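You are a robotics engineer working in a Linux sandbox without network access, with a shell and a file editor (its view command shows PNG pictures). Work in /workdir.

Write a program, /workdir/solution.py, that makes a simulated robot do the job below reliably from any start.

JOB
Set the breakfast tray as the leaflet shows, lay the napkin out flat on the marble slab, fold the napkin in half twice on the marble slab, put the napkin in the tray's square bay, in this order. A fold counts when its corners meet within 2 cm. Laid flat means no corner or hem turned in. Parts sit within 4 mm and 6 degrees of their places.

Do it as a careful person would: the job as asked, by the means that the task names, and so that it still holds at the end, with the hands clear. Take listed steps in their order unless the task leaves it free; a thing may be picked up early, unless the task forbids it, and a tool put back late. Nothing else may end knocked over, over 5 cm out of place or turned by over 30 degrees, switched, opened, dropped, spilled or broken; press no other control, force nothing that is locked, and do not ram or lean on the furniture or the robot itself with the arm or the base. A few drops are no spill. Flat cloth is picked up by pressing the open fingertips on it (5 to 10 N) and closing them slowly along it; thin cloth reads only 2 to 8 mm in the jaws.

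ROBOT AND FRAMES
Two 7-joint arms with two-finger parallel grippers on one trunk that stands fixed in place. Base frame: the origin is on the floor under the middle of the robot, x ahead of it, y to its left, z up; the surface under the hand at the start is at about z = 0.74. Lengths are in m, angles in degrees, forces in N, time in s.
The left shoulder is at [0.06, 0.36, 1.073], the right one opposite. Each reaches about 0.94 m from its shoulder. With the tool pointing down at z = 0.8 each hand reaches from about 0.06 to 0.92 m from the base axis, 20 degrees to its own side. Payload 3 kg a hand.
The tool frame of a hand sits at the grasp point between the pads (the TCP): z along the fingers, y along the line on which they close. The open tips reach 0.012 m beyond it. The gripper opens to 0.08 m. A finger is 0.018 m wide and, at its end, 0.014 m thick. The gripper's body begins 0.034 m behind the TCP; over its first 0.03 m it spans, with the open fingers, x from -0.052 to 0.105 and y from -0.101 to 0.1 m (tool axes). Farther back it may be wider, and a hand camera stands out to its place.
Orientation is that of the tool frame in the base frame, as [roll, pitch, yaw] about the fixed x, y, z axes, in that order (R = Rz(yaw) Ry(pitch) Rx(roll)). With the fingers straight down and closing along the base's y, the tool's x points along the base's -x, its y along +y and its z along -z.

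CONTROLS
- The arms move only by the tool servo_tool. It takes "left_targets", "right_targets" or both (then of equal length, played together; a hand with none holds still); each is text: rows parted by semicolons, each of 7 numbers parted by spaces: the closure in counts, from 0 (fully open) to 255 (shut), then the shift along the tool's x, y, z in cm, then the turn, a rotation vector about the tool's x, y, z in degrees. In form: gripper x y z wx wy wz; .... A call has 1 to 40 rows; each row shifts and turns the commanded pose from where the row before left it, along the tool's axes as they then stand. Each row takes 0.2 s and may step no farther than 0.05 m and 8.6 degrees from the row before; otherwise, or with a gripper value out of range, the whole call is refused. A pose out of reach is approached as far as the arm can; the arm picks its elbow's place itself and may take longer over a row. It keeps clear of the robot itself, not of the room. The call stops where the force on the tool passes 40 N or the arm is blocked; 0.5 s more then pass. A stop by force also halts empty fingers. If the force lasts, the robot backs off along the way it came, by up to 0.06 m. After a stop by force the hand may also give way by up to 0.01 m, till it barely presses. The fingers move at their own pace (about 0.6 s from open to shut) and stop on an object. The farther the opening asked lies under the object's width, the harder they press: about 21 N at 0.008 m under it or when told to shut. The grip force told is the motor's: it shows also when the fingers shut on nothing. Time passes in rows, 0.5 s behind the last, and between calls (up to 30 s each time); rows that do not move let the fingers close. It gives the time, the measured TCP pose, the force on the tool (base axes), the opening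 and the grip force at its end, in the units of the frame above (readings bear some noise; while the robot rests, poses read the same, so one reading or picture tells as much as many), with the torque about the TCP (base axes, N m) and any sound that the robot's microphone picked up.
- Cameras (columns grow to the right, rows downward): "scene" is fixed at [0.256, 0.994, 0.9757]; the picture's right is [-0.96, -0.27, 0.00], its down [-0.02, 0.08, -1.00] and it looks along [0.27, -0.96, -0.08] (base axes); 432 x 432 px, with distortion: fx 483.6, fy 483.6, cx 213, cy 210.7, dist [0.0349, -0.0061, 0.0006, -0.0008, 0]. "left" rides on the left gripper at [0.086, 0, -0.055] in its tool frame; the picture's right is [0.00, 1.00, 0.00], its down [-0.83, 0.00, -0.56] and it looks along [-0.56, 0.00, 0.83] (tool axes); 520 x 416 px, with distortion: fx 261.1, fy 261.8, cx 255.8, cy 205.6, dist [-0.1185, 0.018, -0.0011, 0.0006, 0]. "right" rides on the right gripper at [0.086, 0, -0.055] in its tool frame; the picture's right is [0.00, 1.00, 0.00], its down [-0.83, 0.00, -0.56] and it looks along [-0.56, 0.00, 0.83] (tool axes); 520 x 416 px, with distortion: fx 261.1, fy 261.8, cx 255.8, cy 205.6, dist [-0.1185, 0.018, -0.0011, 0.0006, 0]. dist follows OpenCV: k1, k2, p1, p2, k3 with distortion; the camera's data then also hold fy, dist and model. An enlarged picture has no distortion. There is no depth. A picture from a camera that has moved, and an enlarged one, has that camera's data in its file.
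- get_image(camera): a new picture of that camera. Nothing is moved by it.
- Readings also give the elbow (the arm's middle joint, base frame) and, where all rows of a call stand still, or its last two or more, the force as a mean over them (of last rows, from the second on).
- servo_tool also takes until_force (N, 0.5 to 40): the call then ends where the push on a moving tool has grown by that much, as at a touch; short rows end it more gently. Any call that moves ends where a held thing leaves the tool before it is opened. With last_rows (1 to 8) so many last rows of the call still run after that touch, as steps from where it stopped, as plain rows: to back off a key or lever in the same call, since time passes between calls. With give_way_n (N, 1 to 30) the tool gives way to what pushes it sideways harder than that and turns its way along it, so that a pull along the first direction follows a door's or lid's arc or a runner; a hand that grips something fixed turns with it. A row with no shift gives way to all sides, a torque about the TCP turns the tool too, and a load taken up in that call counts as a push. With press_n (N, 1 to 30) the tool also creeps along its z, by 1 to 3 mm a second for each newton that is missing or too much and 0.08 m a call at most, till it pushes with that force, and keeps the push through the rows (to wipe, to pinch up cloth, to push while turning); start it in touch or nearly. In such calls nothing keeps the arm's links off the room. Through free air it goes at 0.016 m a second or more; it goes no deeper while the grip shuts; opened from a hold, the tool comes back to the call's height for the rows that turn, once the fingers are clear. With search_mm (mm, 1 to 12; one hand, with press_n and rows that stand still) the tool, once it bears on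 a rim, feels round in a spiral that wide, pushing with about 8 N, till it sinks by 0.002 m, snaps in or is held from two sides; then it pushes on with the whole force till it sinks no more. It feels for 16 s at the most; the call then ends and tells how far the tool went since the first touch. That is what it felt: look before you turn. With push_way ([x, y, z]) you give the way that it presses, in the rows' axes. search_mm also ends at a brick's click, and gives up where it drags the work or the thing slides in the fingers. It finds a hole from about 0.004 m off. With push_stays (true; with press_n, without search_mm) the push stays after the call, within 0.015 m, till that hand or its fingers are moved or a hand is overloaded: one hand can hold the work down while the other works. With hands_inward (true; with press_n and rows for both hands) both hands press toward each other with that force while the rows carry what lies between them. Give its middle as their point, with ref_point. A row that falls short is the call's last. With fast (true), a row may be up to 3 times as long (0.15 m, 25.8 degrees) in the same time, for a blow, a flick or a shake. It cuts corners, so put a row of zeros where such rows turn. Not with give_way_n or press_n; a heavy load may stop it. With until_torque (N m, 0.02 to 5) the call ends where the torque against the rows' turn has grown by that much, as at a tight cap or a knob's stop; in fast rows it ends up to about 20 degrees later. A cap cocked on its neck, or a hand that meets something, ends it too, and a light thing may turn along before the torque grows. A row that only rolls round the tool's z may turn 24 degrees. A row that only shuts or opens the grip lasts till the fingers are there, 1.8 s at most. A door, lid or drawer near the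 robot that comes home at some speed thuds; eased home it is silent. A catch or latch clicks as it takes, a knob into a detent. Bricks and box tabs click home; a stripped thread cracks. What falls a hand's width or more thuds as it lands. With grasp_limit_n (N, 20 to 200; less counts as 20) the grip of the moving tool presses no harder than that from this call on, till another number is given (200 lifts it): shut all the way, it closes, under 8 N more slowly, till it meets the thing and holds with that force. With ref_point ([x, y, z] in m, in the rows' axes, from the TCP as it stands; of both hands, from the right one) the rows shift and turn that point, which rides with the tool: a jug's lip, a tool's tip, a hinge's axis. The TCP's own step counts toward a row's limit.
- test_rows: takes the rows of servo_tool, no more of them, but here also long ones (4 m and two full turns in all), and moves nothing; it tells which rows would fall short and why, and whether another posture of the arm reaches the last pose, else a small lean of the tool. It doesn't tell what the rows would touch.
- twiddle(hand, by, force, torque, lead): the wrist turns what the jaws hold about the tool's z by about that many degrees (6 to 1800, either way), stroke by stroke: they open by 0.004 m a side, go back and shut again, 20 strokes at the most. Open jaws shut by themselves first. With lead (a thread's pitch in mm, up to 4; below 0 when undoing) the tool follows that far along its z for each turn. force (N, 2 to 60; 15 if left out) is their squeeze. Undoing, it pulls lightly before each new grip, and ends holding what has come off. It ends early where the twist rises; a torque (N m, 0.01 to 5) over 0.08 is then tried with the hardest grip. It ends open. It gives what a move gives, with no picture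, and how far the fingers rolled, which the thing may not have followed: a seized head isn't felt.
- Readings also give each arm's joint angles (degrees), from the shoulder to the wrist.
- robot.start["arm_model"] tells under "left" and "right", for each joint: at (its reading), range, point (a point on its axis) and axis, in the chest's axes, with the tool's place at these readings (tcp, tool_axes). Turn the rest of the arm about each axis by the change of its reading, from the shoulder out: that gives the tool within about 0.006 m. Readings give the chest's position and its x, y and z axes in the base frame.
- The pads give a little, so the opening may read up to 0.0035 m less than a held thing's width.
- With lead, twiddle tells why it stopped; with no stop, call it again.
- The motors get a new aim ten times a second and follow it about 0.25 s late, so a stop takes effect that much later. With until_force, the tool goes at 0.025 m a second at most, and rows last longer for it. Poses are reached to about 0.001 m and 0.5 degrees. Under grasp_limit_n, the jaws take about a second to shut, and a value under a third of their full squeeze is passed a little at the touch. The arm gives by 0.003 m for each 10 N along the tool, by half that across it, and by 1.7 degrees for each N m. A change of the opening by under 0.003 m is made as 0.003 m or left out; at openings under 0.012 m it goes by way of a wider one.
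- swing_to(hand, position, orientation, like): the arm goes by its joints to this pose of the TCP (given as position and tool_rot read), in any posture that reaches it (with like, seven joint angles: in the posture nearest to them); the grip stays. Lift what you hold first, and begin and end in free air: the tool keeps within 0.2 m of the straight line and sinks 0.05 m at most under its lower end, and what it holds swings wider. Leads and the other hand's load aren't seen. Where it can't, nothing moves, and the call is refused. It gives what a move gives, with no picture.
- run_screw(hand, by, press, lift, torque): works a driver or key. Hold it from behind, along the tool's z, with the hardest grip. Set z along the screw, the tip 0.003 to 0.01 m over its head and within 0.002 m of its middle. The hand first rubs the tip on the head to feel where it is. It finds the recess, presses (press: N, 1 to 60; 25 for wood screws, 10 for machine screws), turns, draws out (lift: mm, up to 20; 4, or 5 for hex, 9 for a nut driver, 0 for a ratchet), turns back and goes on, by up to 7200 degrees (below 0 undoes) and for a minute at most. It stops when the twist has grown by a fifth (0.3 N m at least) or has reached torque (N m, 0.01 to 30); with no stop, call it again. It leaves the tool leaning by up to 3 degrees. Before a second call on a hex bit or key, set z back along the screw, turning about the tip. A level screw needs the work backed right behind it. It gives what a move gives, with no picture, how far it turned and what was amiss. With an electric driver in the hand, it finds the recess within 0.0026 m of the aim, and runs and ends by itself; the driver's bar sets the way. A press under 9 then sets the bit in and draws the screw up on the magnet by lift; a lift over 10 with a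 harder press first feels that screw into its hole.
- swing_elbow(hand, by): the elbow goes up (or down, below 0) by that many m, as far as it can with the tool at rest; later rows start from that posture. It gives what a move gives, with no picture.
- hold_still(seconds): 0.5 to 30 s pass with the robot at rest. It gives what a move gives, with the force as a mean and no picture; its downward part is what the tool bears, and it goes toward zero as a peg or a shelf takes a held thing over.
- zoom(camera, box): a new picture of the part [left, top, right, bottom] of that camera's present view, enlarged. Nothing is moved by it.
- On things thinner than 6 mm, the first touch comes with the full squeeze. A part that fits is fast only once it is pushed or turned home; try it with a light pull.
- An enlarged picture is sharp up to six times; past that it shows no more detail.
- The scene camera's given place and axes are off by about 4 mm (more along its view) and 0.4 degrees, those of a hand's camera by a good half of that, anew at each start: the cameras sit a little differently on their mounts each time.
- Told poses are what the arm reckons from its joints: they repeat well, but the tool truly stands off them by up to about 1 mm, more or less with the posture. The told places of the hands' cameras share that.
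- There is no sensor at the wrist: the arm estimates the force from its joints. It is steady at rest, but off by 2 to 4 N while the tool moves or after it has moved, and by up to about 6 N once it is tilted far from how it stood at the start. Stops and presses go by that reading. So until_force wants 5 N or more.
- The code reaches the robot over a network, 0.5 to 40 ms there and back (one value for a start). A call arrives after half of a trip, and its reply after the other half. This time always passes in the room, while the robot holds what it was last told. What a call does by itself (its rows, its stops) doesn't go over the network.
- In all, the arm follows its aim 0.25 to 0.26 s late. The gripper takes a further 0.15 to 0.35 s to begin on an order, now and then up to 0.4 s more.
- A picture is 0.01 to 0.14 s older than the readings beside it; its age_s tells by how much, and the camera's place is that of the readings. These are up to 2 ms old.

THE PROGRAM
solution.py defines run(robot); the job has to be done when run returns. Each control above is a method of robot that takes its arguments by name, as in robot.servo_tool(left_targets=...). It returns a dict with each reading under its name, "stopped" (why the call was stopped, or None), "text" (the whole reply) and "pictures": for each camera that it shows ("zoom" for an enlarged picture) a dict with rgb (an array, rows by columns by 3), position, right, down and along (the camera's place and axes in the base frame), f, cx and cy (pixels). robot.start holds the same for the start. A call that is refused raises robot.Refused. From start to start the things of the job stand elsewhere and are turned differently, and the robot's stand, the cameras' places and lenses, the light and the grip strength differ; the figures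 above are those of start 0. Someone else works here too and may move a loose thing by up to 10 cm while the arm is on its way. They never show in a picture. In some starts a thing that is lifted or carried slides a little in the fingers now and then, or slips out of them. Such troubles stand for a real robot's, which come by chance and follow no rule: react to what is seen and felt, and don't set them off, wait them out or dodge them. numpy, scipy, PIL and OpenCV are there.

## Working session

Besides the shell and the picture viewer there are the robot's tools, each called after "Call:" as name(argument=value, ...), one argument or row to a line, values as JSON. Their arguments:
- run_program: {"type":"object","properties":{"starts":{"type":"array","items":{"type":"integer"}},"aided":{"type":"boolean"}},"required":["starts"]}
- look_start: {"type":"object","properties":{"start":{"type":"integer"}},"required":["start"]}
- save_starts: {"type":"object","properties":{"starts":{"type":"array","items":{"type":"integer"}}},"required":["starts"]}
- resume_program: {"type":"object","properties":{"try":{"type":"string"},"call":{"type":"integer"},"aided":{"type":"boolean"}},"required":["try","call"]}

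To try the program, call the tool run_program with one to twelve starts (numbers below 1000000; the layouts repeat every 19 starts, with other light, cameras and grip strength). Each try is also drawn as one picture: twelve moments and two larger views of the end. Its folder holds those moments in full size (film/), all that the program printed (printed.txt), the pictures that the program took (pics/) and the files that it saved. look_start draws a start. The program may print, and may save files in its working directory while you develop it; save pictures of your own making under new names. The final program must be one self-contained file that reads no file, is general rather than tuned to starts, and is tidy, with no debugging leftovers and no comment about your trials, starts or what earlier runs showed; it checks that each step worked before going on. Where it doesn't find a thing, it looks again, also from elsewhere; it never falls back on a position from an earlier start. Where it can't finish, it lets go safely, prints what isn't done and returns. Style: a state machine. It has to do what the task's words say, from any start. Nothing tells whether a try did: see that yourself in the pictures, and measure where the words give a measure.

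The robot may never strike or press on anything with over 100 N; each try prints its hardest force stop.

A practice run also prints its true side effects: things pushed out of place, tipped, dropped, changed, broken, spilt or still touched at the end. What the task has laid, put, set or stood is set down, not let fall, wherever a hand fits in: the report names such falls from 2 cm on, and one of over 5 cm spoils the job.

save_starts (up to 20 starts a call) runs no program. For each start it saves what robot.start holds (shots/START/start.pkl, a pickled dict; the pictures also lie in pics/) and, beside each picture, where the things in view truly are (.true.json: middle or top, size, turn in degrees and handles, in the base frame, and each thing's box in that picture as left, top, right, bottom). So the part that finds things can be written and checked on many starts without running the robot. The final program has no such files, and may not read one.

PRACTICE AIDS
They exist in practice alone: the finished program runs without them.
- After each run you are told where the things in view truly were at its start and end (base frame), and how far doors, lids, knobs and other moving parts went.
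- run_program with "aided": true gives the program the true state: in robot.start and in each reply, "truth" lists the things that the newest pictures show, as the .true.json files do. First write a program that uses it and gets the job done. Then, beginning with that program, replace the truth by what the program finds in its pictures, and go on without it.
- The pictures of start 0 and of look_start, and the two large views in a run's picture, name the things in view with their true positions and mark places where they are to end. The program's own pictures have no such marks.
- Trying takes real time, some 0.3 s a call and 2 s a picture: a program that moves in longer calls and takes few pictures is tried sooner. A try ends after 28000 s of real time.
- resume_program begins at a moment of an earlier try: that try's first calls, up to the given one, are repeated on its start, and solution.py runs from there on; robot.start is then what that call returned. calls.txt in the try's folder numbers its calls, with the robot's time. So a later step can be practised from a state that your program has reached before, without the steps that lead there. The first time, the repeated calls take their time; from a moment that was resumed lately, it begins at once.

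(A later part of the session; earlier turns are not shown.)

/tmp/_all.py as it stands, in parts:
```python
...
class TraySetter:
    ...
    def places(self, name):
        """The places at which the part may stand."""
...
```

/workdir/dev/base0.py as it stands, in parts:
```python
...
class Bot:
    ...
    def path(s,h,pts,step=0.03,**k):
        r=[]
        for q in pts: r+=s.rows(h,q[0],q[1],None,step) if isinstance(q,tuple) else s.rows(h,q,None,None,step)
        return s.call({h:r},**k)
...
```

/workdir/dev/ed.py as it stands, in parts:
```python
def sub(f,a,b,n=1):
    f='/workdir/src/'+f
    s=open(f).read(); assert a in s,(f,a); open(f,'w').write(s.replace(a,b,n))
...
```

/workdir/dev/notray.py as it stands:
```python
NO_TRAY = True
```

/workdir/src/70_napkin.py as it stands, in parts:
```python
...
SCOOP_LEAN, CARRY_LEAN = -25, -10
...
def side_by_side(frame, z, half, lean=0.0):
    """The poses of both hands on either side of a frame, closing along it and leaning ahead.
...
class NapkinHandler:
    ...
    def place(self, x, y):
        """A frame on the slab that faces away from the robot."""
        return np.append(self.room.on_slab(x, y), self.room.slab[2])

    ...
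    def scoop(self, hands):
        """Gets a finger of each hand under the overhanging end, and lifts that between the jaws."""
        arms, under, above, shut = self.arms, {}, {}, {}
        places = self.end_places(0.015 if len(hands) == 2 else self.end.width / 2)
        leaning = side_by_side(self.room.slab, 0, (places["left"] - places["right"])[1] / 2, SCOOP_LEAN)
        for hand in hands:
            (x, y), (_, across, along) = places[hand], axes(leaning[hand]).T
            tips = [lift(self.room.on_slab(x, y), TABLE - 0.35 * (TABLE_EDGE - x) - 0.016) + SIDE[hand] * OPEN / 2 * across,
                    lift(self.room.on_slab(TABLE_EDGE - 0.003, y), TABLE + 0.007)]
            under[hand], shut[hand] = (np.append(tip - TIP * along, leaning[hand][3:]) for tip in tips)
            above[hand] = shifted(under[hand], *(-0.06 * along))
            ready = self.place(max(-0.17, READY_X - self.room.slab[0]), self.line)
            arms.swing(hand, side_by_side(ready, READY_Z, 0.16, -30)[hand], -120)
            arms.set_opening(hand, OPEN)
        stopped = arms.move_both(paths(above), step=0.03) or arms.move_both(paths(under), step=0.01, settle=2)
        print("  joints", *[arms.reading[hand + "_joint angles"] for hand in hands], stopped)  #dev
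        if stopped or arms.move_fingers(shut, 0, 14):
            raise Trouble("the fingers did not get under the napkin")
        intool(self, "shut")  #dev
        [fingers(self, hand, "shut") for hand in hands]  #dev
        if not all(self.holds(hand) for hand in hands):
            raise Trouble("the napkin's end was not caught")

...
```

```bash
cd /workdir && python3 - <<'E'
import sys; sys.path.insert(0,'dev')
from ed import *
sub('70_napkin.py','leaning = side_by_side(self.room.slab, 0, (places["left"] - places["right"])[1] / 2, SCOOP_LEAN)','leaning = side_by_side(self.place(0, self.line), 0, (places["left"] - places["right"])[1] / 2, SCOOP_LEAN)')
sub('90_job.py','> 720','> 900')
E
python3 dev/build.py dev/notray.py && python3 dev/lint.py; cat dev/devlog.py dev/sm.py
```

```text
2210 lines
undefined {'VARIANTS'}
unused {'__init__', '_N'}
attrs set()

# ---- dev only
import pickle as _pk, time as _time
_logf = open('log.txt', 'a')
np.set_printoptions(precision=4, suppress=True, linewidth=200)
NO_TRAY = globals().get('NO_TRAY', False)
def print(*a, end='\n'):
    _logf.write(' '.join(map(str, a)) + end); _logf.flush()
_N = [0]
def keep(name, view):
    _pk.dump(dict(pic=dict(rgb=view.rgb, f=view.focal[0], fy=view.focal[1], cx=view.middle[0], cy=view.middle[1], dist=view.dist, position=view.told_position,
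        right=view.told_axes[:, 0], down=view.told_axes[:, 1], along=view.told_axes[:, 2]), tool=view.tool, opening=view.opening, cw=(view.correction, view.white)), open(name + '.pkl', 'wb'))
    return view
import itertools as _it
COUNT = _it.count(100)
_run = run
def run(robot):
    import traceback
    global VARIANT
    VARIANT = VARIANTS(robot) if 'VARIANTS' in globals() else int(abs(robot.start['pictures']['scene']['position'][0]) * 1e4) if 'scene' in robot.start.get('pictures', {}) else 0
    try:
        _run(robot)
    except Exception:
        print('CRASH', traceback.format_exc())
_SEQ = _it.count(0)
_SC = {}
def snap(robot, tag, picture=True):
    if 'p' not in _SC: _SC['p'] = robot.get_image(camera='scene')['pictures']['scene']
    p = _SC['p']; c = _SC.get('S', np.array([.57, 0])); d = np.array([c[0] - .05, c[1] - .04, .8]) - p['position']
    w = d @ p['along']; x = p['cx'] + p['f'] * (d @ p['right']) / w; y = p['cy'] + p['f'] * (d @ p['down']) / w; r = p['f'] * .27 / w
    H, W = p['rgb'].shape[:2]
    r = robot.zoom(camera='scene', box=[int(max(x - r, 0)), int(max(y - .8 * r, 0)), int(min(x + r, W)), int(min(y + .8 * r, H))])
    cv2.imwrite(f's{next(_SEQ):02d}_{tag.split()[0]}.png', r['pictures']['zoom']['rgb'][..., ::-1])
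    for t in r.get('truth', []):
        if 'tray' in t['name'] and 'centre' in t:
            if norm(np.subtract(_SC.setdefault('tray', t['centre']), t['centre'])) > .0015: print('TRAYMOVED', tag, _SC['tray'], t['centre']); _SC['tray'] = t['centre']
    for t in r.get('truth', []):
        if t['name'] == 'napkin':
            print('NAP', tag, t['own_corners'], t['lies_open'], t['top_z']); return np.array(t['own_corners'])
    print('NAP', tag)
def note(view, corners=(), tag='c'):
    n = next(_SEQ); keep(f'v{n:02d}_{tag}', view); _pk.dump([tuple(c) for c in corners], open(f'c{n:02d}.pkl', 'wb'))
    print(f'  v{n:02d}', *['%d%d %.2f (%.3f %.3f %.0f)' % (*(c.kind or (9, 9)), c.score, *c.frame) for c in corners])
def fingers(n, hand, tag):
    a = n.arms; t = a.measured(hand)
    note(a.zoom(hand, t[:3] + box_points((-.01, .01), (-.03, .03), (-.01, .03)) @ axes(t).T), (), tag)
def report(robot, tag):
    T = snap(robot, tag)
    if T is not None:
        pairs = sorted((norm(T[i] - T[j]) * 1000, norm((T[i] - T[j])[:2]) * 1000) for i in range(4) for j in range(i))
        print('PAIRS', tag, ' '.join('%.0f/%.0f' % p for p in pairs), 'z', np.round((T[:, 2] - TABLE) * 1000))
def watch(job, state):
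    if state.name in 'SPREAD HANG_OUT MIDDLE OFFER FOLD STOW CENTRE FREE_NAPKIN'.split():
        report(job.arms.robot, state.name + str(job.napkin.folds or 0))
def intool(n, tag):
    a = n.arms; T = snap(a.robot, tag)
    for h in HANDS if T is not None else ():
        m = a.measured(h); r = (T - m[:3]) @ axes(m) * 1000
        print('  intool', h, a.opening(h), *[np.round(x, 1) for x in r if norm(x) < 45])
import sys,glob,re,itertools
for d in sorted(glob.glob('/workdir/runs/%s*'%sys.argv[1])):
    try: L=open(d+'/log.txt').read().split('\n')
    except OSError: print(d.split('/')[-1],'no log'); continue
    out=[]
    for l in L:
        if l.startswith('PAIRS'):
            w=l.split(); t=w[1]
            if t.startswith('FREE'): continue
            if t[-1] in '0': out.append(t[:-1])
            else: out.append('%s[%s]'%(t,' '.join(w[2:4]) if t[-1]=='1' else w[7]))
        elif re.match('Trouble|CRASH|SKIP|TRAYMOVED|HARD|SHORT|Gave|The tray',l): out.append('<'+re.sub('Trouble while [^:]*: ','',l)[:11 if l.startswith('SHORT') else 48]+'>')
        elif l.startswith('  inset') or l.startswith('VAR'): out.append(l.strip())
    res=[]; i=0
    while i<len(out):
        for k in (1,2,3):
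            n=1
            while out[i+n*k:i+(n+1)*k]==out[i:i+k]: n+=1
            if n>1: res.append('(%s)x%d'%(' '.join(out[i:i+k]),n)); i+=n*k; break
        else: res.append(out[i]); i+=1
    t=[l for l in L if l.startswith('==')]
    print(d.split('/')[-1],' '.join(res).replace('FOLD_','').replace('_STRIP','').replace('SMOOTH','SM'), t[-1].split()[-1] if t else '')
```

Call:
run_program(
  starts=[190,191,192,193,194,195,196,197,198,200,201,205],
  aided=true,
)

```text
start 190: the program ran to its end; ended at 910 s after 512 calls; force stops 1, the hardest at 53 N; side effects: none; picture: runs/052_start190/film.png
truly, at the start (base frame, m): blue coffee beaker middle [0.46, 0.215, 0.773], turned 96.0 degrees; small honey pot middle [0.704, 0.304, 0.766], turned 170.0 degrees; yellow egg cup middle [0.799, 0.211, 0.763], turned -121.0 degrees; boiled egg middle [0.585, 0.213, 0.767], turned -59.0 degrees; salt shaker middle [0.571, 0.343, 0.769], turned -16.0 degrees; pepper shaker middle [0.379, 0.354, 0.769], turned -150.0 degrees; green butter pot middle [0.323, 0.207, 0.754], turned -157.0 degrees; napkin middle [0.409, -0.063, 0.755], its own corners [[0.443, -0.031, 0.741], [0.498, -0.092, 0.759], [0.437, -0.183, 0.741], [0.303, 0.031, 0.743]], 33% lying open; marble slab top [0.495, -0.06, 0.74], turned 90.0 degrees; tray's square bay top [0.421, -0.406, 0.747], turned -90.0 degrees; wooden egg rest middle [0.46, 0.32, 0.749], turned -90.0 degrees; breakfast leaflet middle [0.738, -0.061, 0.873], turned -94.0 degrees; red feeder roof middle [0.525, 0.5, 0.78], turned 0.0 degrees; fat ball middle [0.355, 0.45, 0.781], turned -90.0 degrees; breakfast tray middle [0.488, -0.406, 0.756], turned -90.0 degrees; fat ball middle [0.355, 0.53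, 0.781], turned -90.0 degrees
truly, at the end (base frame, m): blue coffee beaker middle [0.46, 0.215, 0.773], turned 96.0 degrees; small honey pot middle [0.704, 0.304, 0.766], turned 170.0 degrees; yellow egg cup middle [0.799, 0.211, 0.763], turned -121.0 degrees; boiled egg middle [0.616, 0.255, 0.76], turned 22.0 degrees; salt shaker middle [0.571, 0.343, 0.769], turned -16.0 degrees; pepper shaker middle [0.379, 0.354, 0.769], turned -150.0 degrees; green butter pot middle [0.323, 0.207, 0.754], turned -157.0 degrees; napkin middle [0.452, -0.014, 0.743], its own corners [[0.564, 0.142, 0.744], [0.591, -0.158, 0.743], [0.301, -0.175, 0.741], [0.3, 0.141, 0.742]], 83% lying open; marble slab top [0.495, -0.06, 0.74], turned 90.0 degrees; tray's square bay top [0.421, -0.406, 0.747], turned -90.0 degrees; breakfast leaflet middle [0.738, -0.061, 0.873], turned -94.0 degrees; fat ball middle [0.355, 0.53, 0.781], turned -90.0 degrees; fat ball middle [0.355, 0.61, 0.781], turned -90.0 degrees; fat ball middle [0.355, 0.45, 0.781], turned -90.0 degrees; red feeder roof middle [0.525, 0.5, 0.78], turned 0.0 degrees; short roof peg middle [0.395, 0.697, 0.767], turned -90.0 degrees

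start 191: the program ran to its end; ended at 799 s after 430 calls; force stops 0; side effects: none; picture: runs/052_start191/film.png
truly, at the start (base frame, m): blue coffee beaker middle [0.672, 0.2, 0.773], turned -5.0 degrees; small honey pot middle [0.672, 0.307, 0.766], turned 75.0 degrees; yellow egg cup middle [0.588, 0.185, 0.763], turned -89.0 degrees; boiled egg middle [0.45, 0.362, 0.767], turned 161.0 degrees; salt shaker middle [0.512, 0.217, 0.769], turned 134.0 degrees; pepper shaker middle [0.744, 0.307, 0.769], turned 138.0 degrees; green butter pot middle [0.451, 0.226, 0.754], turned -135.0 degrees; napkin middle [0.537, -0.094, 0.753], its own corners [[0.565, -0.07, 0.74], [0.629, -0.139, 0.75], [0.541, -0.24, 0.741], [0.404, -0.033, 0.742]], 35% lying open; marble slab top [0.595, -0.06, 0.74], turned 90.0 degrees; tray's square bay top [0.521, -0.406, 0.747], turned -90.0 degrees; wooden egg rest middle [0.56, 0.32, 0.749], turned -90.0 degrees; breakfast tray middle [0.588, -0.406, 0.756], turned -90.0 degrees; fat ball middle [0.455, 0.45, 0.781], turned -90.0 degrees; breakfast leaflet middle [0.821, -0.058, 0.873], turned -88.0 degrees; red feeder roof middle [0.625, 0.5, 0.78], turned 0.0 degrees; fat ball middle [0.455, 0.53, 0.781], turned -90.0 degrees
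truly, at the end (base frame, m): blue coffee beaker middle [0.674, 0.233, 0.773], turned -4.0 degrees; small honey pot middle [0.672, 0.307, 0.766], turned 75.0 degrees; yellow egg cup middle [0.588, 0.185, 0.763], turned -89.0 degrees; boiled egg middle [0.45, 0.362, 0.767], turned 161.0 degrees; salt shaker middle [0.512, 0.217, 0.769], turned 134.0 degrees; pepper shaker middle [0.744, 0.307, 0.769], turned 138.0 degrees; green butter pot middle [0.451, 0.226, 0.754], turned -135.0 degrees; napkin middle [0.522, -0.067, 0.754], its own corners [[0.387, 0.017, 0.766], [0.543, -0.012, 0.752], [0.63, -0.182, 0.762], [0.528, 0.002, 0.741]], 29% lying open; marble slab top [0.595, -0.06, 0.74], turned 90.0 degrees; tray's square bay top [0.521, -0.406, 0.747], turned -90.0 degrees; fat ball middle [0.455, 0.53, 0.781], turned -90.0 degrees; fat ball middle [0.455, 0.61, 0.781], turned -90.0 degrees; slotted plant pot middle [0.455, -0.61, 0.771], turned -90.0 degrees; fat ball middle [0.455, 0.45, 0.781], turned -90.0 degrees; level float middle [0.54, -0.605, 0.785], turned -90.0 degrees; slotted plant pot middle [0.455, -0.693, 0.771], turned -90.0 degrees

start 192: the program ran to its end; ended at 783 s after 387 calls; force stops 0; side effects: none; picture: runs/052_start192/film.png
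truly, at the start (base frame, m): blue coffee beaker middle [0.672, 0.186, 0.773], turned 3.0 degrees; small honey pot middle [0.627, 0.346, 0.766], turned 31.0 degrees; yellow egg cup middle [0.807, 0.224, 0.763], turned 154.0 degrees; boiled egg middle [0.515, 0.178, 0.767], turned 150.0 degrees; salt shaker middle [0.61, 0.202, 0.769], turned -177.0 degrees; pepper shaker middle [0.435, 0.189, 0.769], turned -88.0 degrees; green butter pot middle [0.377, 0.278, 0.754], turned 22.0 degrees; napkin middle [0.513, -0.109, 0.757], its own corners [[0.552, -0.064, 0.741], [0.596, -0.12, 0.759], [0.563, -0.176, 0.749], [0.392, -0.033, 0.741]], 31% lying open; marble slab top [0.545, -0.06, 0.74], turned 90.0 degrees; tray's square bay top [0.471, -0.406, 0.747], turned -90.0 degrees; breakfast tray middle [0.538, -0.406, 0.756], turned -90.0 degrees; wooden egg rest middle [0.51, 0.32, 0.749], turned -90.0 degrees; fat ball middle [0.405, 0.45, 0.781], turned -90.0 degrees; breakfast leaflet middle [0.826, -0.055, 0.873], turned -89.0 degrees; red feeder roof middle [0.575, 0.5, 0.78], turned 0.0 degrees; fat ball middle [0.405, 0.53, 0.781], turned -90.0 degrees
truly, at the end (base frame, m): blue coffee beaker middle [0.678, 0.193, 0.773], turned 3.0 degrees; small honey pot middle [0.627, 0.346, 0.766], turned 31.0 degrees; yellow egg cup middle [0.807, 0.224, 0.763], turned 154.0 degrees; boiled egg middle [0.515, 0.178, 0.767], turned 150.0 degrees; salt shaker middle [0.61, 0.202, 0.769], turned -177.0 degrees; pepper shaker middle [0.435, 0.189, 0.769], turned -88.0 degrees; green butter pot middle [0.377, 0.278, 0.754], turned 22.0 degrees; napkin middle [0.504, 0.026, 0.751], its own corners [[0.582, -0.08, 0.748], [0.401, -0.04, 0.741], [0.484, -0.1, 0.741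], [0.602, 0.143, 0.741]], 35% lying open; marble slab top [0.545, -0.06, 0.74], turned 90.0 degrees; tray's square bay top [0.471, -0.406, 0.747], turned -90.0 degrees; slotted plant pot middle [0.405, -0.61, 0.771], turned -90.0 degrees; fat ball middle [0.405, 0.45, 0.781], turned -90.0 degrees; level float middle [0.49, -0.605, 0.785], turned -90.0 degrees; slotted plant pot middle [0.405, -0.693, 0.771], turned -90.0 degrees; red feeder roof middle [0.575, 0.5, 0.78], turned 0.0 degrees; cork stopper middle [0.565, -0.603, 0.765], turned -90.0 degrees

start 193: the program ran to its end; ended at 745 s after 361 calls; force stops 2, the hardest at 40 N; side effects: none; picture: runs/052_start193/film.png
truly, at the start (base frame, m): blue coffee beaker middle [0.788, 0.339, 0.773], turned 45.0 degrees; small honey pot middle [0.689, 0.232, 0.766], turned 94.0 degrees; yellow egg cup middle [0.587, 0.296, 0.763], turned -83.0 degrees; boiled egg middle [0.428, 0.276, 0.767], turned 45.0 degrees; salt shaker middle [0.414, 0.415, 0.769], turned 1.0 degrees; pepper shaker middle [0.497, 0.419, 0.769], turned -18.0 degrees; green butter pot middle [0.529, 0.227, 0.754], turned 25.0 degrees; napkin middle [0.565, 0.051, 0.757], its own corners [[0.599, 0.079, 0.74], [0.652, 0.034, 0.771], [0.554, -0.026, 0.741], [0.473, 0.147, 0.742]], 33% lying open; marble slab top [0.595, -0.01, 0.74], turned 90.0 degrees; tray's square bay top [0.521, -0.356, 0.747], turned -90.0 degrees; wooden egg rest middle [0.56, 0.37, 0.749], turned -90.0 degrees; fat ball middle [0.455, 0.5, 0.781], turned -90.0 degrees; breakfast tray middle [0.588, -0.356, 0.756], turned -90.0 degrees; red feeder roof middle [0.625, 0.55, 0.78], turned 0.0 degrees; fat ball middle [0.455, 0.58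, 0.781], turned -90.0 degrees; breakfast leaflet middle [0.854, -0.005, 0.873], turned -91.0 degrees
truly, at the end (base frame, m): blue coffee beaker middle [0.788, 0.339, 0.773], turned 45.0 degrees; small honey pot middle [0.686, 0.274, 0.766], turned 104.0 degrees; yellow egg cup middle [0.587, 0.296, 0.763], turned -83.0 degrees; boiled egg middle [0.428, 0.276, 0.767], turned 45.0 degrees; salt shaker middle [0.414, 0.415, 0.769], turned 1.0 degrees; pepper shaker middle [0.497, 0.419, 0.769], turned -18.0 degrees; green butter pot middle [0.529, 0.227, 0.754], turned 25.0 degrees; napkin middle [0.564, -0.094, 0.753], its own corners [[0.547, 0.023, 0.766], [0.603, -0.163, 0.772], [0.489, -0.067, 0.741], [0.611, -0.161, 0.776]], 27% lying open; marble slab top [0.595, -0.01, 0.74], turned 90.0 degrees; tray's square bay top [0.521, -0.356, 0.747], turned -90.0 degrees; fat ball middle [0.455, 0.58, 0.781], turned -90.0 degrees; fat ball middle [0.455, 0.5, 0.781], turned -90.0 degrees; slotted plant pot middle [0.455, -0.56, 0.771], turned -90.0 degrees; slotted plant pot middle [0.455, -0.643, 0.771], turned -90.0 degrees; fat ball middle [0.455, 0.66, 0.781], turned -90.0 degrees; level float middle [0.54, -0.555, 0.785], turned -90.0 degrees

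start 194: the program ran to its end; ended at 922 s after 500 calls; force stops 1, the hardest at 40 N; side effects: napkin is still touched; picture: runs/052_start194/film.png
truly, at the start (base frame, m): blue coffee beaker middle [0.742, 0.414, 0.773], turned -73.0 degrees; small honey pot middle [0.644, 0.435, 0.766], turned 94.0 degrees; yellow egg cup middle [0.421, 0.345, 0.763], turned 30.0 degrees; boiled egg middle [0.739, 0.501, 0.767], turned 53.0 degrees; salt shaker middle [0.387, 0.495, 0.769], turned -3.0 degrees; pepper shaker middle [0.602, 0.37, 0.769], turned 33.0 degrees; green butter pot middle [0.365, 0.44, 0.754], turned 70.0 degrees; napkin middle [0.522, 0.062, 0.757], its own corners [[0.542, 0.096, 0.741], [0.621, 0.05, 0.767], [0.554, -0.043, 0.741], [0.385, 0.116, 0.741]], 37% lying open; marble slab top [0.545, 0.09, 0.74], turned 90.0 degrees; tray's square bay top [0.471, -0.256, 0.747], turned -90.0 degrees; breakfast leaflet middle [0.787, 0.093, 0.873], turned -92.0 degrees; wooden egg rest middle [0.51, 0.47, 0.749], turned -90.0 degrees; breakfast tray middle [0.538, -0.256, 0.756], turned -90.0 degrees; fat ball middle [0.405, 0.6, 0.781], turned -90.0 degrees; red feeder roof middle [0.575, 0.65, 0.78], turned 0.0 degrees; fat ball middle [0.405, 0.68, 0.781], turned -90.0 degrees
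truly, at the end (base frame, m): blue coffee beaker middle [0.742, 0.414, 0.773], turned -73.0 degrees; small honey pot middle [0.644, 0.435, 0.766], turned 94.0 degrees; yellow egg cup middle [0.421, 0.345, 0.763], turned 30.0 degrees; boiled egg middle [0.739, 0.501, 0.767], turned 53.0 degrees; salt shaker middle [0.387, 0.495, 0.769], turned -3.0 degrees; pepper shaker middle [0.602, 0.37, 0.769], turned 33.0 degrees; green butter pot middle [0.365, 0.44, 0.754], turned 70.0 degrees; napkin middle [0.464, 0.104, 0.745], its own corners [[0.524, 0.193, 0.753], [0.561, 0.015, 0.743], [0.341, -0.036, 0.752], [0.347, 0.238, 0.749]], 80% lying open; marble slab top [0.545, 0.09, 0.74], turned 90.0 degrees; tray's square bay top [0.471, -0.256, 0.747], turned -90.0 degrees; breakfast tray middle [0.538, -0.256, 0.756], turned -90.0 degrees; fat ball middle [0.405, 0.6, 0.781], turned -90.0 degrees; breakfast leaflet middle [0.787, 0.093, 0.873], turned -92.0 degrees; slotted plant pot middle [0.405, -0.46, 0.771], turned -90.0 degrees

start 195: the program ran to its end; ended at 811 s after 388 calls; force stops 0; side effects: none; picture: runs/052_start195/film.png
truly, at the start (base frame, m): blue coffee beaker middle [0.81, 0.248, 0.773], turned 38.0 degrees; small honey pot middle [0.751, 0.333, 0.766], turned -120.0 degrees; yellow egg cup middle [0.634, 0.227, 0.763], turned -93.0 degrees; boiled egg middle [0.71, 0.234, 0.767], turned -140.0 degrees; salt shaker middle [0.544, 0.224, 0.769], turned 178.0 degrees; pepper shaker middle [0.489, 0.233, 0.769], turned -145.0 degrees; green butter pot middle [0.444, 0.177, 0.754], turned 81.0 degrees; napkin middle [0.638, -0.044, 0.756], its own corners [[0.654, -0.016, 0.741], [0.733, -0.039, 0.743],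 [0.705, -0.144, 0.742], [0.497, 0.008, 0.741]], 34% lying open; marble slab top [0.645, -0.06, 0.74], turned 90.0 degrees; tray's square bay top [0.571, -0.406, 0.747], turned -90.0 degrees; wooden egg rest middle [0.61, 0.32, 0.749], turned -90.0 degrees; fat ball middle [0.505, 0.45, 0.781], turned -90.0 degrees; breakfast tray middle [0.638, -0.406, 0.756], turned -90.0 degrees; red feeder roof middle [0.675, 0.5, 0.78], turned 0.0 degrees; fat ball middle [0.505, 0.53, 0.781], turned -90.0 degrees; slotted plant pot middle [0.505, -0.61, 0.771], turned -90.0 degrees
truly, at the end (base frame, m): blue coffee beaker middle [0.81, 0.248, 0.773], turned 38.0 degrees; small honey pot middle [0.751, 0.333, 0.766], turned -120.0 degrees; yellow egg cup middle [0.634, 0.227, 0.763], turned -93.0 degrees; boiled egg middle [0.71, 0.234, 0.767], turned -140.0 degrees; salt shaker middle [0.544, 0.224, 0.769], turned 178.0 degrees; pepper shaker middle [0.489, 0.233, 0.769], turned -145.0 degrees; green butter pot middle [0.444, 0.177, 0.754], turned 81.0 degrees; napkin middle [0.598, 0.035, 0.753], its own corners [[0.549, -0.009, 0.744], [0.484, -0.056, 0.749], [0.668, -0.055, 0.741], [0.633, 0.075, 0.758]], 33% lying open; marble slab top [0.645, -0.06, 0.74], turned 90.0 degrees; tray's square bay top [0.571, -0.406, 0.747], turned -90.0 degrees; fat ball middle [0.505, 0.53, 0.781], turned -90.0 degrees; fat ball middle [0.505, 0.61, 0.781], turned -90.0 degrees; slotted plant pot middle [0.505, -0.61, 0.771], turned -90.0 degrees; fat ball middle [0.505, 0.45, 0.781], turned -90.0 degrees; slotted plant pot middle [0.505, -0.693, 0.771], turned -90.0 degrees; short roof peg middle [0.5, 0.697, 0.767], turned -90.0 degrees

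start 196: the program ran to its end; ended at 918 s after 485 calls; force stops 0; side effects: napkin is still touched; picture: runs/052_start196/film.png
truly, at the start (base frame, m): blue coffee beaker middle [0.737, 0.303, 0.773], turned 148.0 degrees; small honey pot middle [0.827, 0.339, 0.766], turned 22.0 degrees; yellow egg cup middle [0.624, 0.276, 0.763], turned 163.0 degrees; boiled egg middle [0.533, 0.246, 0.767], turned 13.0 degrees; salt shaker middle [0.69, 0.405, 0.769], turned -18.0 degrees; pepper shaker middle [0.488, 0.315, 0.769], turned 83.0 degrees; green butter pot middle [0.478, 0.37, 0.754], turned 176.0 degrees; napkin middle [0.621, -0.013, 0.755], its own corners [[0.653, 0.0, 0.741], [0.675, -0.08, 0.741], [0.563, -0.176, 0.741], [0.544, 0.111, 0.741]], 40% lying open; marble slab top [0.645, -0.01, 0.74], turned 90.0 degrees; tray's square bay top [0.571, -0.356, 0.747], turned -90.0 degrees; fat ball middle [0.505, 0.66, 0.781], turned -90.0 degrees; fat ball middle [0.505, 0.58, 0.781], turned -90.0 degrees; short roof peg middle [0.5, 0.747, 0.767], turned -90.0 degrees; short roof peg middle [0.545, 0.747, 0.767], turned -90.0 degrees; fat ball middle [0.505, 0.5, 0.781], turned -90.0 degrees; breakfast tray middle [0.638, -0.356, 0.756], turned -90.0 degrees
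truly, at the end (base frame, m): blue coffee beaker middle [0.737, 0.303, 0.773], turned 148.0 degrees; small honey pot middle [0.827, 0.339, 0.766], turned 22.0 degrees; yellow egg cup middle [0.624, 0.276, 0.763], turned 163.0 degrees; boiled egg middle [0.533, 0.246, 0.767], turned 13.0 degrees; salt shaker middle [0.69, 0.405, 0.769], turned -18.0 degrees; pepper shaker middle [0.488, 0.315, 0.769], turned 83.0 degrees; napkin middle [0.731, 0.025, 0.751], its own corners [[0.688, 0.075, 0.747], [0.766, -0.142, 0.78], [0.653, 0.016, 0.758], [0.659, 0.174, 0.759]], 35% lying open; marble slab top [0.645, -0.01, 0.74], turned 90.0 degrees; tray's square bay top [0.571, -0.356, 0.747], turned -90.0 degrees; breakfast leaflet middle [0.933, 0.051, 0.873], turned -90.0 degrees; fat ball middle [0.505, 0.66, 0.781], turned -90.0 degrees; breakfast tray middle [0.638, -0.356, 0.756], turned -90.0 degrees; wooden egg rest middle [0.61, 0.37, 0.749], turned -90.0 degrees; red feeder roof middle [0.675, 0.55, 0.78], turned 0.0 degrees

start 197: the program ran to its end; ended at 919 s after 543 calls; force stops 0; side effects: none; picture: runs/052_start197/film.png
truly, at the start (base frame, m): blue coffee beaker middle [0.793, 0.245, 0.773], turned 3.0 degrees; small honey pot middle [0.454, 0.31, 0.766], turned 166.0 degrees; yellow egg cup middle [0.704, 0.204, 0.763], turned 140.0 degrees; boiled egg middle [0.671, 0.292, 0.767], turned -22.0 degrees; salt shaker middle [0.493, 0.371, 0.769], turned 16.0 degrees; pepper shaker middle [0.427, 0.217, 0.769], turned 45.0 degrees; green butter pot middle [0.591, 0.216, 0.754], turned 87.0 degrees; napkin middle [0.581, -0.077, 0.755], its own corners [[0.612, -0.044, 0.741], [0.671, -0.105, 0.741], [0.61, -0.187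, 0.744], [0.451, 0.006, 0.741]], 36% lying open; marble slab top [0.595, -0.06, 0.74], turned 90.0 degrees; tray's square bay top [0.521, -0.406, 0.747], turned -90.0 degrees; breakfast tray middle [0.588, -0.406, 0.756], turned -90.0 degrees; wooden egg rest middle [0.56, 0.32, 0.749], turned -90.0 degrees; clear sight tube middle [0.685, -0.605, 0.774], turned -90.0 degrees; cork stopper middle [0.615, -0.603, 0.765], turned -90.0 degrees; breakfast leaflet middle [0.887, -0.06, 0.873], turned -90.0 degrees; level float middle [0.54, -0.605, 0.785], turned -90.0 degrees
truly, at the end (base frame, m): blue coffee beaker middle [0.793, 0.245, 0.773], turned 3.0 degrees; small honey pot middle [0.454, 0.31, 0.766], turned 166.0 degrees; yellow egg cup middle [0.704, 0.209, 0.763], turned 140.0 degrees; boiled egg middle [0.671, 0.292, 0.767], turned -22.0 degrees; salt shaker middle [0.493, 0.371, 0.769], turned 16.0 degrees; pepper shaker middle [0.427, 0.217, 0.769], turned 45.0 degrees; green butter pot middle [0.591, 0.216, 0.754], turned 87.0 degrees; napkin middle [0.519, -0.018, 0.744], its own corners [[0.484, 0.037, 0.741], [0.641, -0.114, 0.743], [0.379, -0.175, 0.745], [0.379, 0.14, 0.742]], 74% lying open; marble slab top [0.595, -0.06, 0.74], turned 90.0 degrees; tray's square bay top [0.521, -0.406, 0.747], turned -90.0 degrees; fat ball middle [0.455, 0.53, 0.781], turned -90.0 degrees; fat ball middle [0.455, 0.61, 0.781], turned -90.0 degrees; slotted plant pot middle [0.455, -0.61, 0.771], turned -90.0 degrees; fat ball middle [0.455, 0.45, 0.781], turned -90.0 degrees; level float middle [0.54, -0.605, 0.785], turned -90.0 degrees; slotted plant pot middle [0.455, -0.693, 0.771], turned -90.0 degrees

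start 198: the program ran to its end; ended at 656 s after 390 calls; force stops 0; side effects: none; picture: runs/052_start198/film.png
truly, at the start (base frame, m): blue coffee beaker middle [0.757, 0.23, 0.773], turned 67.0 degrees; small honey pot middle [0.475, 0.257, 0.766], turned -92.0 degrees; yellow egg cup middle [0.727, 0.346, 0.763], turned -162.0 degrees; boiled egg middle [0.647, 0.236, 0.767], turned 109.0 degrees; salt shaker middle [0.576, 0.249, 0.769], turned 47.0 degrees; pepper shaker middle [0.534, 0.413, 0.769], turned -35.0 degrees; green butter pot middle [0.467, 0.365, 0.754], turned -56.0 degrees; napkin middle [0.64, -0.015, 0.755], its own corners [[0.679, 0.011, 0.741], [0.732, -0.07, 0.762], [0.636, -0.119, 0.741], [0.548, 0.088, 0.741]], 36% lying open; marble slab top [0.645, -0.01, 0.74], turned 90.0 degrees; tray's square bay top [0.571, -0.356, 0.747], turned -90.0 degrees; breakfast tray middle [0.638, -0.356, 0.756], turned -90.0 degrees; wooden egg rest middle [0.61, 0.37, 0.749], turned -90.0 degrees; fat ball middle [0.505, 0.5, 0.781], turned -90.0 degrees; red feeder roof middle [0.675, 0.55, 0.78], turned 0.0 degrees; fat ball middle [0.505, 0.58, 0.781], turned -90.0 degrees; level float middle [0.59, -0.555, 0.785], turned -90.0 degrees
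truly, at the end (base frame, m): blue coffee beaker middle [0.82, 0.261, 0.779], turned 54.0 degrees; small honey pot middle [0.475, 0.257, 0.766], turned -92.0 degrees; yellow egg cup middle [0.727, 0.346, 0.763], turned -162.0 degrees; boiled egg middle [0.647, 0.236, 0.767], turned 109.0 degrees; salt shaker middle [0.576, 0.249, 0.769], turned 47.0 degrees; pepper shaker middle [0.534, 0.413, 0.769], turned -35.0 degrees; green butter pot middle [0.467, 0.365, 0.754], turned -56.0 degrees; napkin middle [0.569, 0.003, 0.742], its own corners [[0.406, 0.164, 0.733], [0.44, -0.16, 0.741], [0.708, -0.076, 0.742], [0.666, 0.107, 0.743]], 85% lying open; marble slab top [0.645, -0.01, 0.74], turned 90.0 degrees; tray's square bay top [0.571, -0.356, 0.747], turned -90.0 degrees; fat ball middle [0.505, 0.58, 0.781], turned -90.0 degrees; fat ball middle [0.505, 0.5, 0.781], turned -90.0 degrees; slotted plant pot middle [0.505, -0.56, 0.771], turned -90.0 degrees; fat ball middle [0.505, 0.66, 0.781], turned -90.0 degrees; slotted plant pot middle [0.505, -0.643, 0.771], turned -90.0 degrees; level float middle [0.59, -0.555, 0.785], turned -90.0 degrees

start 200: the program ran to its end; ended at 927 s after 503 calls; force stops 0; side effects: none; picture: runs/052_start200/film.png
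truly, at the start (base frame, m): blue coffee beaker middle [0.683, 0.288, 0.773], turned -123.0 degrees; small honey pot middle [0.837, 0.403, 0.766], turned -150.0 degrees; yellow egg cup middle [0.565, 0.287, 0.763], turned -112.0 degrees; boiled egg middle [0.578, 0.421, 0.772], turned -108.0 degrees; salt shaker middle [0.663, 0.413, 0.769], turned 47.0 degrees; pepper shaker middle [0.763, 0.352, 0.769], turned 172.0 degrees; green butter pot middle [0.411, 0.303, 0.754], turned -161.0 degrees; napkin middle [0.606, 0.014, 0.755], its own corners [[0.626, 0.041, 0.741], [0.688, -0.016, 0.741], [0.604, -0.111, 0.741], [0.472, 0.086, 0.741]], 37% lying open; marble slab top [0.595, 0.04, 0.74], turned 90.0 degrees; tray's square bay top [0.521, -0.306, 0.747], turned -90.0 degrees; breakfast tray middle [0.588, -0.306, 0.756], turned -90.0 degrees; wooden egg rest middle [0.578, 0.421, 0.749], turned -108.0 degrees; fat ball middle [0.455, 0.55, 0.781], turned -90.0 degrees; level float middle [0.54, -0.505, 0.785], turned -90.0 degrees; slotted plant pot middle [0.455, -0.51, 0.771], turned -90.0 degrees; cork stopper middle [0.615, -0.503, 0.765], turned -90.0 degrees
truly, at the end (base frame, m): blue coffee beaker middle [0.697, 0.359, 0.765], turned -168.0 degrees; small honey pot middle [0.837, 0.403, 0.766], turned -150.0 degrees; yellow egg cup middle [0.565, 0.287, 0.763], turned -112.0 degrees; boiled egg middle [0.578, 0.421, 0.772], turned -108.0 degrees; salt shaker middle [0.663, 0.413, 0.769], turned 47.0 degrees; pepper shaker middle [0.763, 0.352, 0.769], turned 172.0 degrees; green butter pot middle [0.411, 0.303, 0.754], turned -161.0 degrees; napkin middle [0.543, 0.057, 0.742], its own corners [[0.715, 0.21, 0.743], [0.39, 0.218, 0.743],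 [0.388, -0.1, 0.741], [0.687, -0.103, 0.743]], 94% lying open; marble slab top [0.595, 0.04, 0.74], turned 90.0 degrees; wooden egg rest middle [0.578, 0.421, 0.749], turned -108.0 degrees; breakfast tray middle [0.588, -0.306, 0.756], turned -90.0 degrees; fat ball middle [0.455, 0.55, 0.781], turned -90.0 degrees; fat ball middle [0.455, 0.63, 0.781], turned -90.0 degrees; level float middle [0.54, -0.505, 0.785], turned -90.0 degrees

start 201: the program ran to its end; ended at 916 s after 535 calls; force stops 0; side effects: none; picture: runs/052_start201/film.png
truly, at the start (base frame, m): blue coffee beaker middle [0.659, 0.195, 0.773], turned -113.0 degrees; small honey pot middle [0.793, 0.238, 0.766], turned 173.0 degrees; yellow egg cup middle [0.545, 0.133, 0.763], turned 20.0 degrees; boiled egg middle [0.455, 0.139, 0.767], turned -95.0 degrees; salt shaker middle [0.344, 0.288, 0.769], turned -51.0 degrees; pepper shaker middle [0.437, 0.24, 0.769], turned -164.0 degrees; green butter pot middle [0.372, 0.205, 0.754], turned -31.0 degrees; napkin middle [0.489, -0.18, 0.757], its own corners [[0.507, -0.141, 0.741], [0.588, -0.185, 0.768], [0.512, -0.279, 0.741], [0.342, -0.117, 0.741]], 36% lying open; marble slab top [0.545, -0.11, 0.74], turned 90.0 degrees; tray's square bay top [0.471, -0.456, 0.747], turned -90.0 degrees; breakfast tray middle [0.538, -0.456, 0.756], turned -90.0 degrees; wooden egg rest middle [0.51, 0.27, 0.749], turned -90.0 degrees; red feeder roof middle [0.575, 0.45, 0.78], turned 0.0 degrees; fat ball middle [0.405, 0.4, 0.781], turned -90.0 degrees; breakfast leaflet middle [0.834, -0.031, 0.873], turned -91.0 degrees; fat ball middle [0.405, 0.48, 0.781], turned -90.0 degrees
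truly, at the end (base frame, m): blue coffee beaker middle [0.659, 0.219, 0.773], turned -113.0 degrees; small honey pot middle [0.793, 0.238, 0.766], turned 173.0 degrees; yellow egg cup middle [0.532, 0.152, 0.763], turned 73.0 degrees; boiled egg middle [0.455, 0.139, 0.767], turned -95.0 degrees; salt shaker middle [0.344, 0.288, 0.769], turned -51.0 degrees; pepper shaker middle [0.437, 0.24, 0.769], turned -164.0 degrees; green butter pot middle [0.372, 0.205, 0.754], turned -31.0 degrees; napkin middle [0.4, 0.451, 0.791], its own corners [[0.452, 0.484, 0.758], [0.326, 0.48, 0.754], [0.352, 0.49, 0.744], [0.459, 0.408, 0.783]], 18% lying open; marble slab top [0.545, -0.11, 0.74], turned 90.0 degrees; tray's square bay top [0.471, -0.456, 0.747], turned -90.0 degrees; slotted plant pot middle [0.405, -0.66, 0.771], turned -90.0 degrees; level float middle [0.49, -0.655, 0.785], turned -90.0 degrees; slotted plant pot middle [0.405, -0.743, 0.771], turned -90.0 degrees; cork stopper middle [0.565, -0.653, 0.765], turned -90.0 degrees; breakfast tray middle [0.538, -0.456, 0.756], turned -90.0 degrees; clear sight tube middle [0.635, -0.655, 0.774], turned -90.0 degrees

start 205: the program ran to its end; ended at 912 s after 447 calls; force stops 0; side effects: none; picture: runs/052_start205/film.png
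truly, at the start (base frame, m): blue coffee beaker middle [0.661, 0.289, 0.773], turned -142.0 degrees; small honey pot middle [0.759, 0.391, 0.766], turned 10.0 degrees; yellow egg cup middle [0.574, 0.337, 0.763], turned -82.0 degrees; boiled egg middle [0.626, 0.428, 0.767], turned 114.0 degrees; salt shaker middle [0.39, 0.299, 0.769], turned 5.0 degrees; pepper shaker middle [0.396, 0.397, 0.769], turned -24.0 degrees; green butter pot middle [0.471, 0.315, 0.754], turned -175.0 degrees; napkin middle [0.533, 0.043, 0.756], its own corners [[0.548, 0.079, 0.741], [0.623, 0.043, 0.746], [0.57, -0.077, 0.741], [0.401, 0.103, 0.742]], 35% lying open; marble slab top [0.545, 0.04, 0.74], turned 90.0 degrees; tray's square bay top [0.471, -0.306, 0.747], turned -90.0 degrees; breakfast leaflet middle [0.821, 0.035, 0.873], turned -88.0 degrees; breakfast tray middle [0.538, -0.306, 0.756], turned -90.0 degrees; wooden egg rest middle [0.51, 0.42, 0.749], turned -90.0 degrees; fat ball middle [0.405, 0.55, 0.781], turned -90.0 degrees; red feeder roof middle [0.575, 0.6, 0.78], turned 0.0 degrees; clear sight tube middle [0.635, -0.505, 0.774], turned -90.0 degrees
truly, at the end (base frame, m): blue coffee beaker middle [0.702, 0.348, 0.773], turned -169.0 degrees; small honey pot middle [0.759, 0.391, 0.766], turned 10.0 degrees; yellow egg cup middle [0.574, 0.337, 0.763], turned -82.0 degrees; boiled egg middle [0.626, 0.428, 0.767], turned 114.0 degrees; salt shaker middle [0.39, 0.299, 0.769], turned 5.0 degrees; pepper shaker middle [0.396, 0.397, 0.769], turned -24.0 degrees; green butter pot middle [0.471, 0.315, 0.754], turned -175.0 degrees; napkin middle [0.502, 0.111, 0.751], its own corners [[0.344, 0.159, 0.753], [0.556, 0.2, 0.752], [0.564, 0.064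, 0.741], [0.459, 0.111, 0.741]], 42% lying open; marble slab top [0.545, 0.04, 0.74], turned 90.0 degrees; tray's square bay top [0.471, -0.306, 0.747], turned -90.0 degrees; fat ball middle [0.405, 0.55, 0.781], turned -90.0 degrees; fat ball middle [0.405, 0.63, 0.781], turned -90.0 degrees; slotted plant pot middle [0.405, -0.593, 0.771], turned -90.0 degrees; slotted plant pot middle [0.405, -0.51, 0.771], turned -90.0 degrees; level float middle [0.49, -0.505, 0.785], turned -90.0 degrees; slotted plant pot middle [0.405, -0.676, 0.771], turned -90.0 degrees
```

```bash
cd /workdir; python3 dev/sm.py 052
```

```text
052_start190 (<the left hand cannot get at the napkin.>)x2 <the right hand cannot get at the napkin.> (SPREAD)x5 <the napkin was not carried (stopped in row 30 (r> MIDDLE SPREAD OFFER HANG_OUT <SHORT left > <there is no view of the slab.> <SHORT right> (MIDDLE OFFER)x2 OFFER HANG_OUT <SHORT left > <there is no view of the slab.> <SHORT right> MIDDLE <Gave up: time> 897.4
052_start191 <the right hand cannot get at the napkin.> (SPREAD)x2 (OFFER MIDDLE)x2 (SPREAD)x2 (<the left hand cannot get at the napkin.>)x2 SPREAD <SHORT left > <the left hand was stopped on its way (fell short> (SPREAD)x3 <Gave up laying the napkin flat. Not done: seat t> 782.2
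052_start192 (<the left hand cannot get at the napkin.>)x2 <SHORT left > (SPREAD)x2 <the left hand cannot get at the napkin.> <SHORT left > <the napkin was not carried (fell short).> <SHORT left > SPREAD OFFER MIDDLE (SPREAD)x2 <the napkin slipped.> (SPREAD)x2 <Gave up laying the napkin flat. Not done: seat t> 758.4
052_start193 <the left hand cannot get at the napkin.> <the right hand cannot get at the napkin.> <SHORT left > (SPREAD)x2 <HARD 322.7 {} stopped in row 4 (right hand): the> SPREAD <SHORT right> <the napkin was not carried (fell short).> <HARD 405.3 {} stopped in row 4 (right hand): the> <the left hand cannot get at the napkin.> SPREAD <SHORT left > SPREAD <SHORT right> (SPREAD)x3 <Gave up laying the napkin flat. Not done: seat t> 726.9
052_start194 SPREAD (OFFER)x4 HANG_OUT <SHORT left > (MIDDLE OFFER)x2 SPREAD (OFFER)x2 MIDDLE (OFFER)x5 <SHORT left > (SPREAD)x3 <SHORT right> OFFER SPREAD (OFFER MIDDLE)x2 OFFER <HARD 918.3 {'press_n': 7} stopped in row 4 (left> <the napkin was not caught.> <Gave up: time> 888.9
052_start195 <the left hand cannot get at the napkin.> SPREAD <SHORT left > <the left hand was stopped on its way (fell short> (SPREAD)x2 <the right hand cannot get at the napkin.> <the left hand cannot get at the napkin.> <SHORT left > (SPREAD)x3 OFFER MIDDLE <the napkin slipped.> (SPREAD)x2 <Gave up laying the napkin flat. Not done: seat t> 785.8
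052_start196 SPREAD (OFFER MIDDLE)x3 (OFFER)x3 MIDDLE <the napkin was not caught.> <the left hand cannot get at the napkin.> (SPREAD)x3 OFFER MIDDLE (OFFER)x3 <the napkin was not caught.> (SPREAD)x3 <the left hand cannot get at the napkin.> <Gave up: time> 898.8
052_start197 SPREAD (OFFER MIDDLE)x5 (OFFER)x2 SPREAD (OFFER)x3 (<the napkin's end was not caught.>)x12 <Gave up: time> 897.9
052_start198 <the left hand cannot get at the napkin.> <SHORT left > (SPREAD)x2 (OFFER MIDDLE)x12 OFFER <Gave up sliding the napkin onto the slab. Not do> 638.7
052_start200 SPREAD OFFER HANG_OUT SPREAD (OFFER)x2 HANG_OUT SPREAD OFFER HANG_OUT SPREAD <SHORT left > (SPREAD)x3 (OFFER)x2 HANG_OUT (OFFER)x3 HANG_OUT <Gave up: time> 893.8
052_start201 <SHORT left > <the left hand was stopped on its way (fell short> (SPREAD)x3 <the right hand cannot get at the napkin.> (SPREAD)x2 (<the napkin is nowhere to be seen.>)x13 <Gave up: time> 895.7
052_start205 <the left hand cannot get at the napkin.> <SHORT left > SPREAD <the napkin slipped.> (SPREAD)x3 (OFFER)x2 HANG_OUT (SPREAD)x3 <the right hand cannot get at the napkin.> (SPREAD)x2 <Gave up laying the napkin flat. Not done: seat t> 885.4
```

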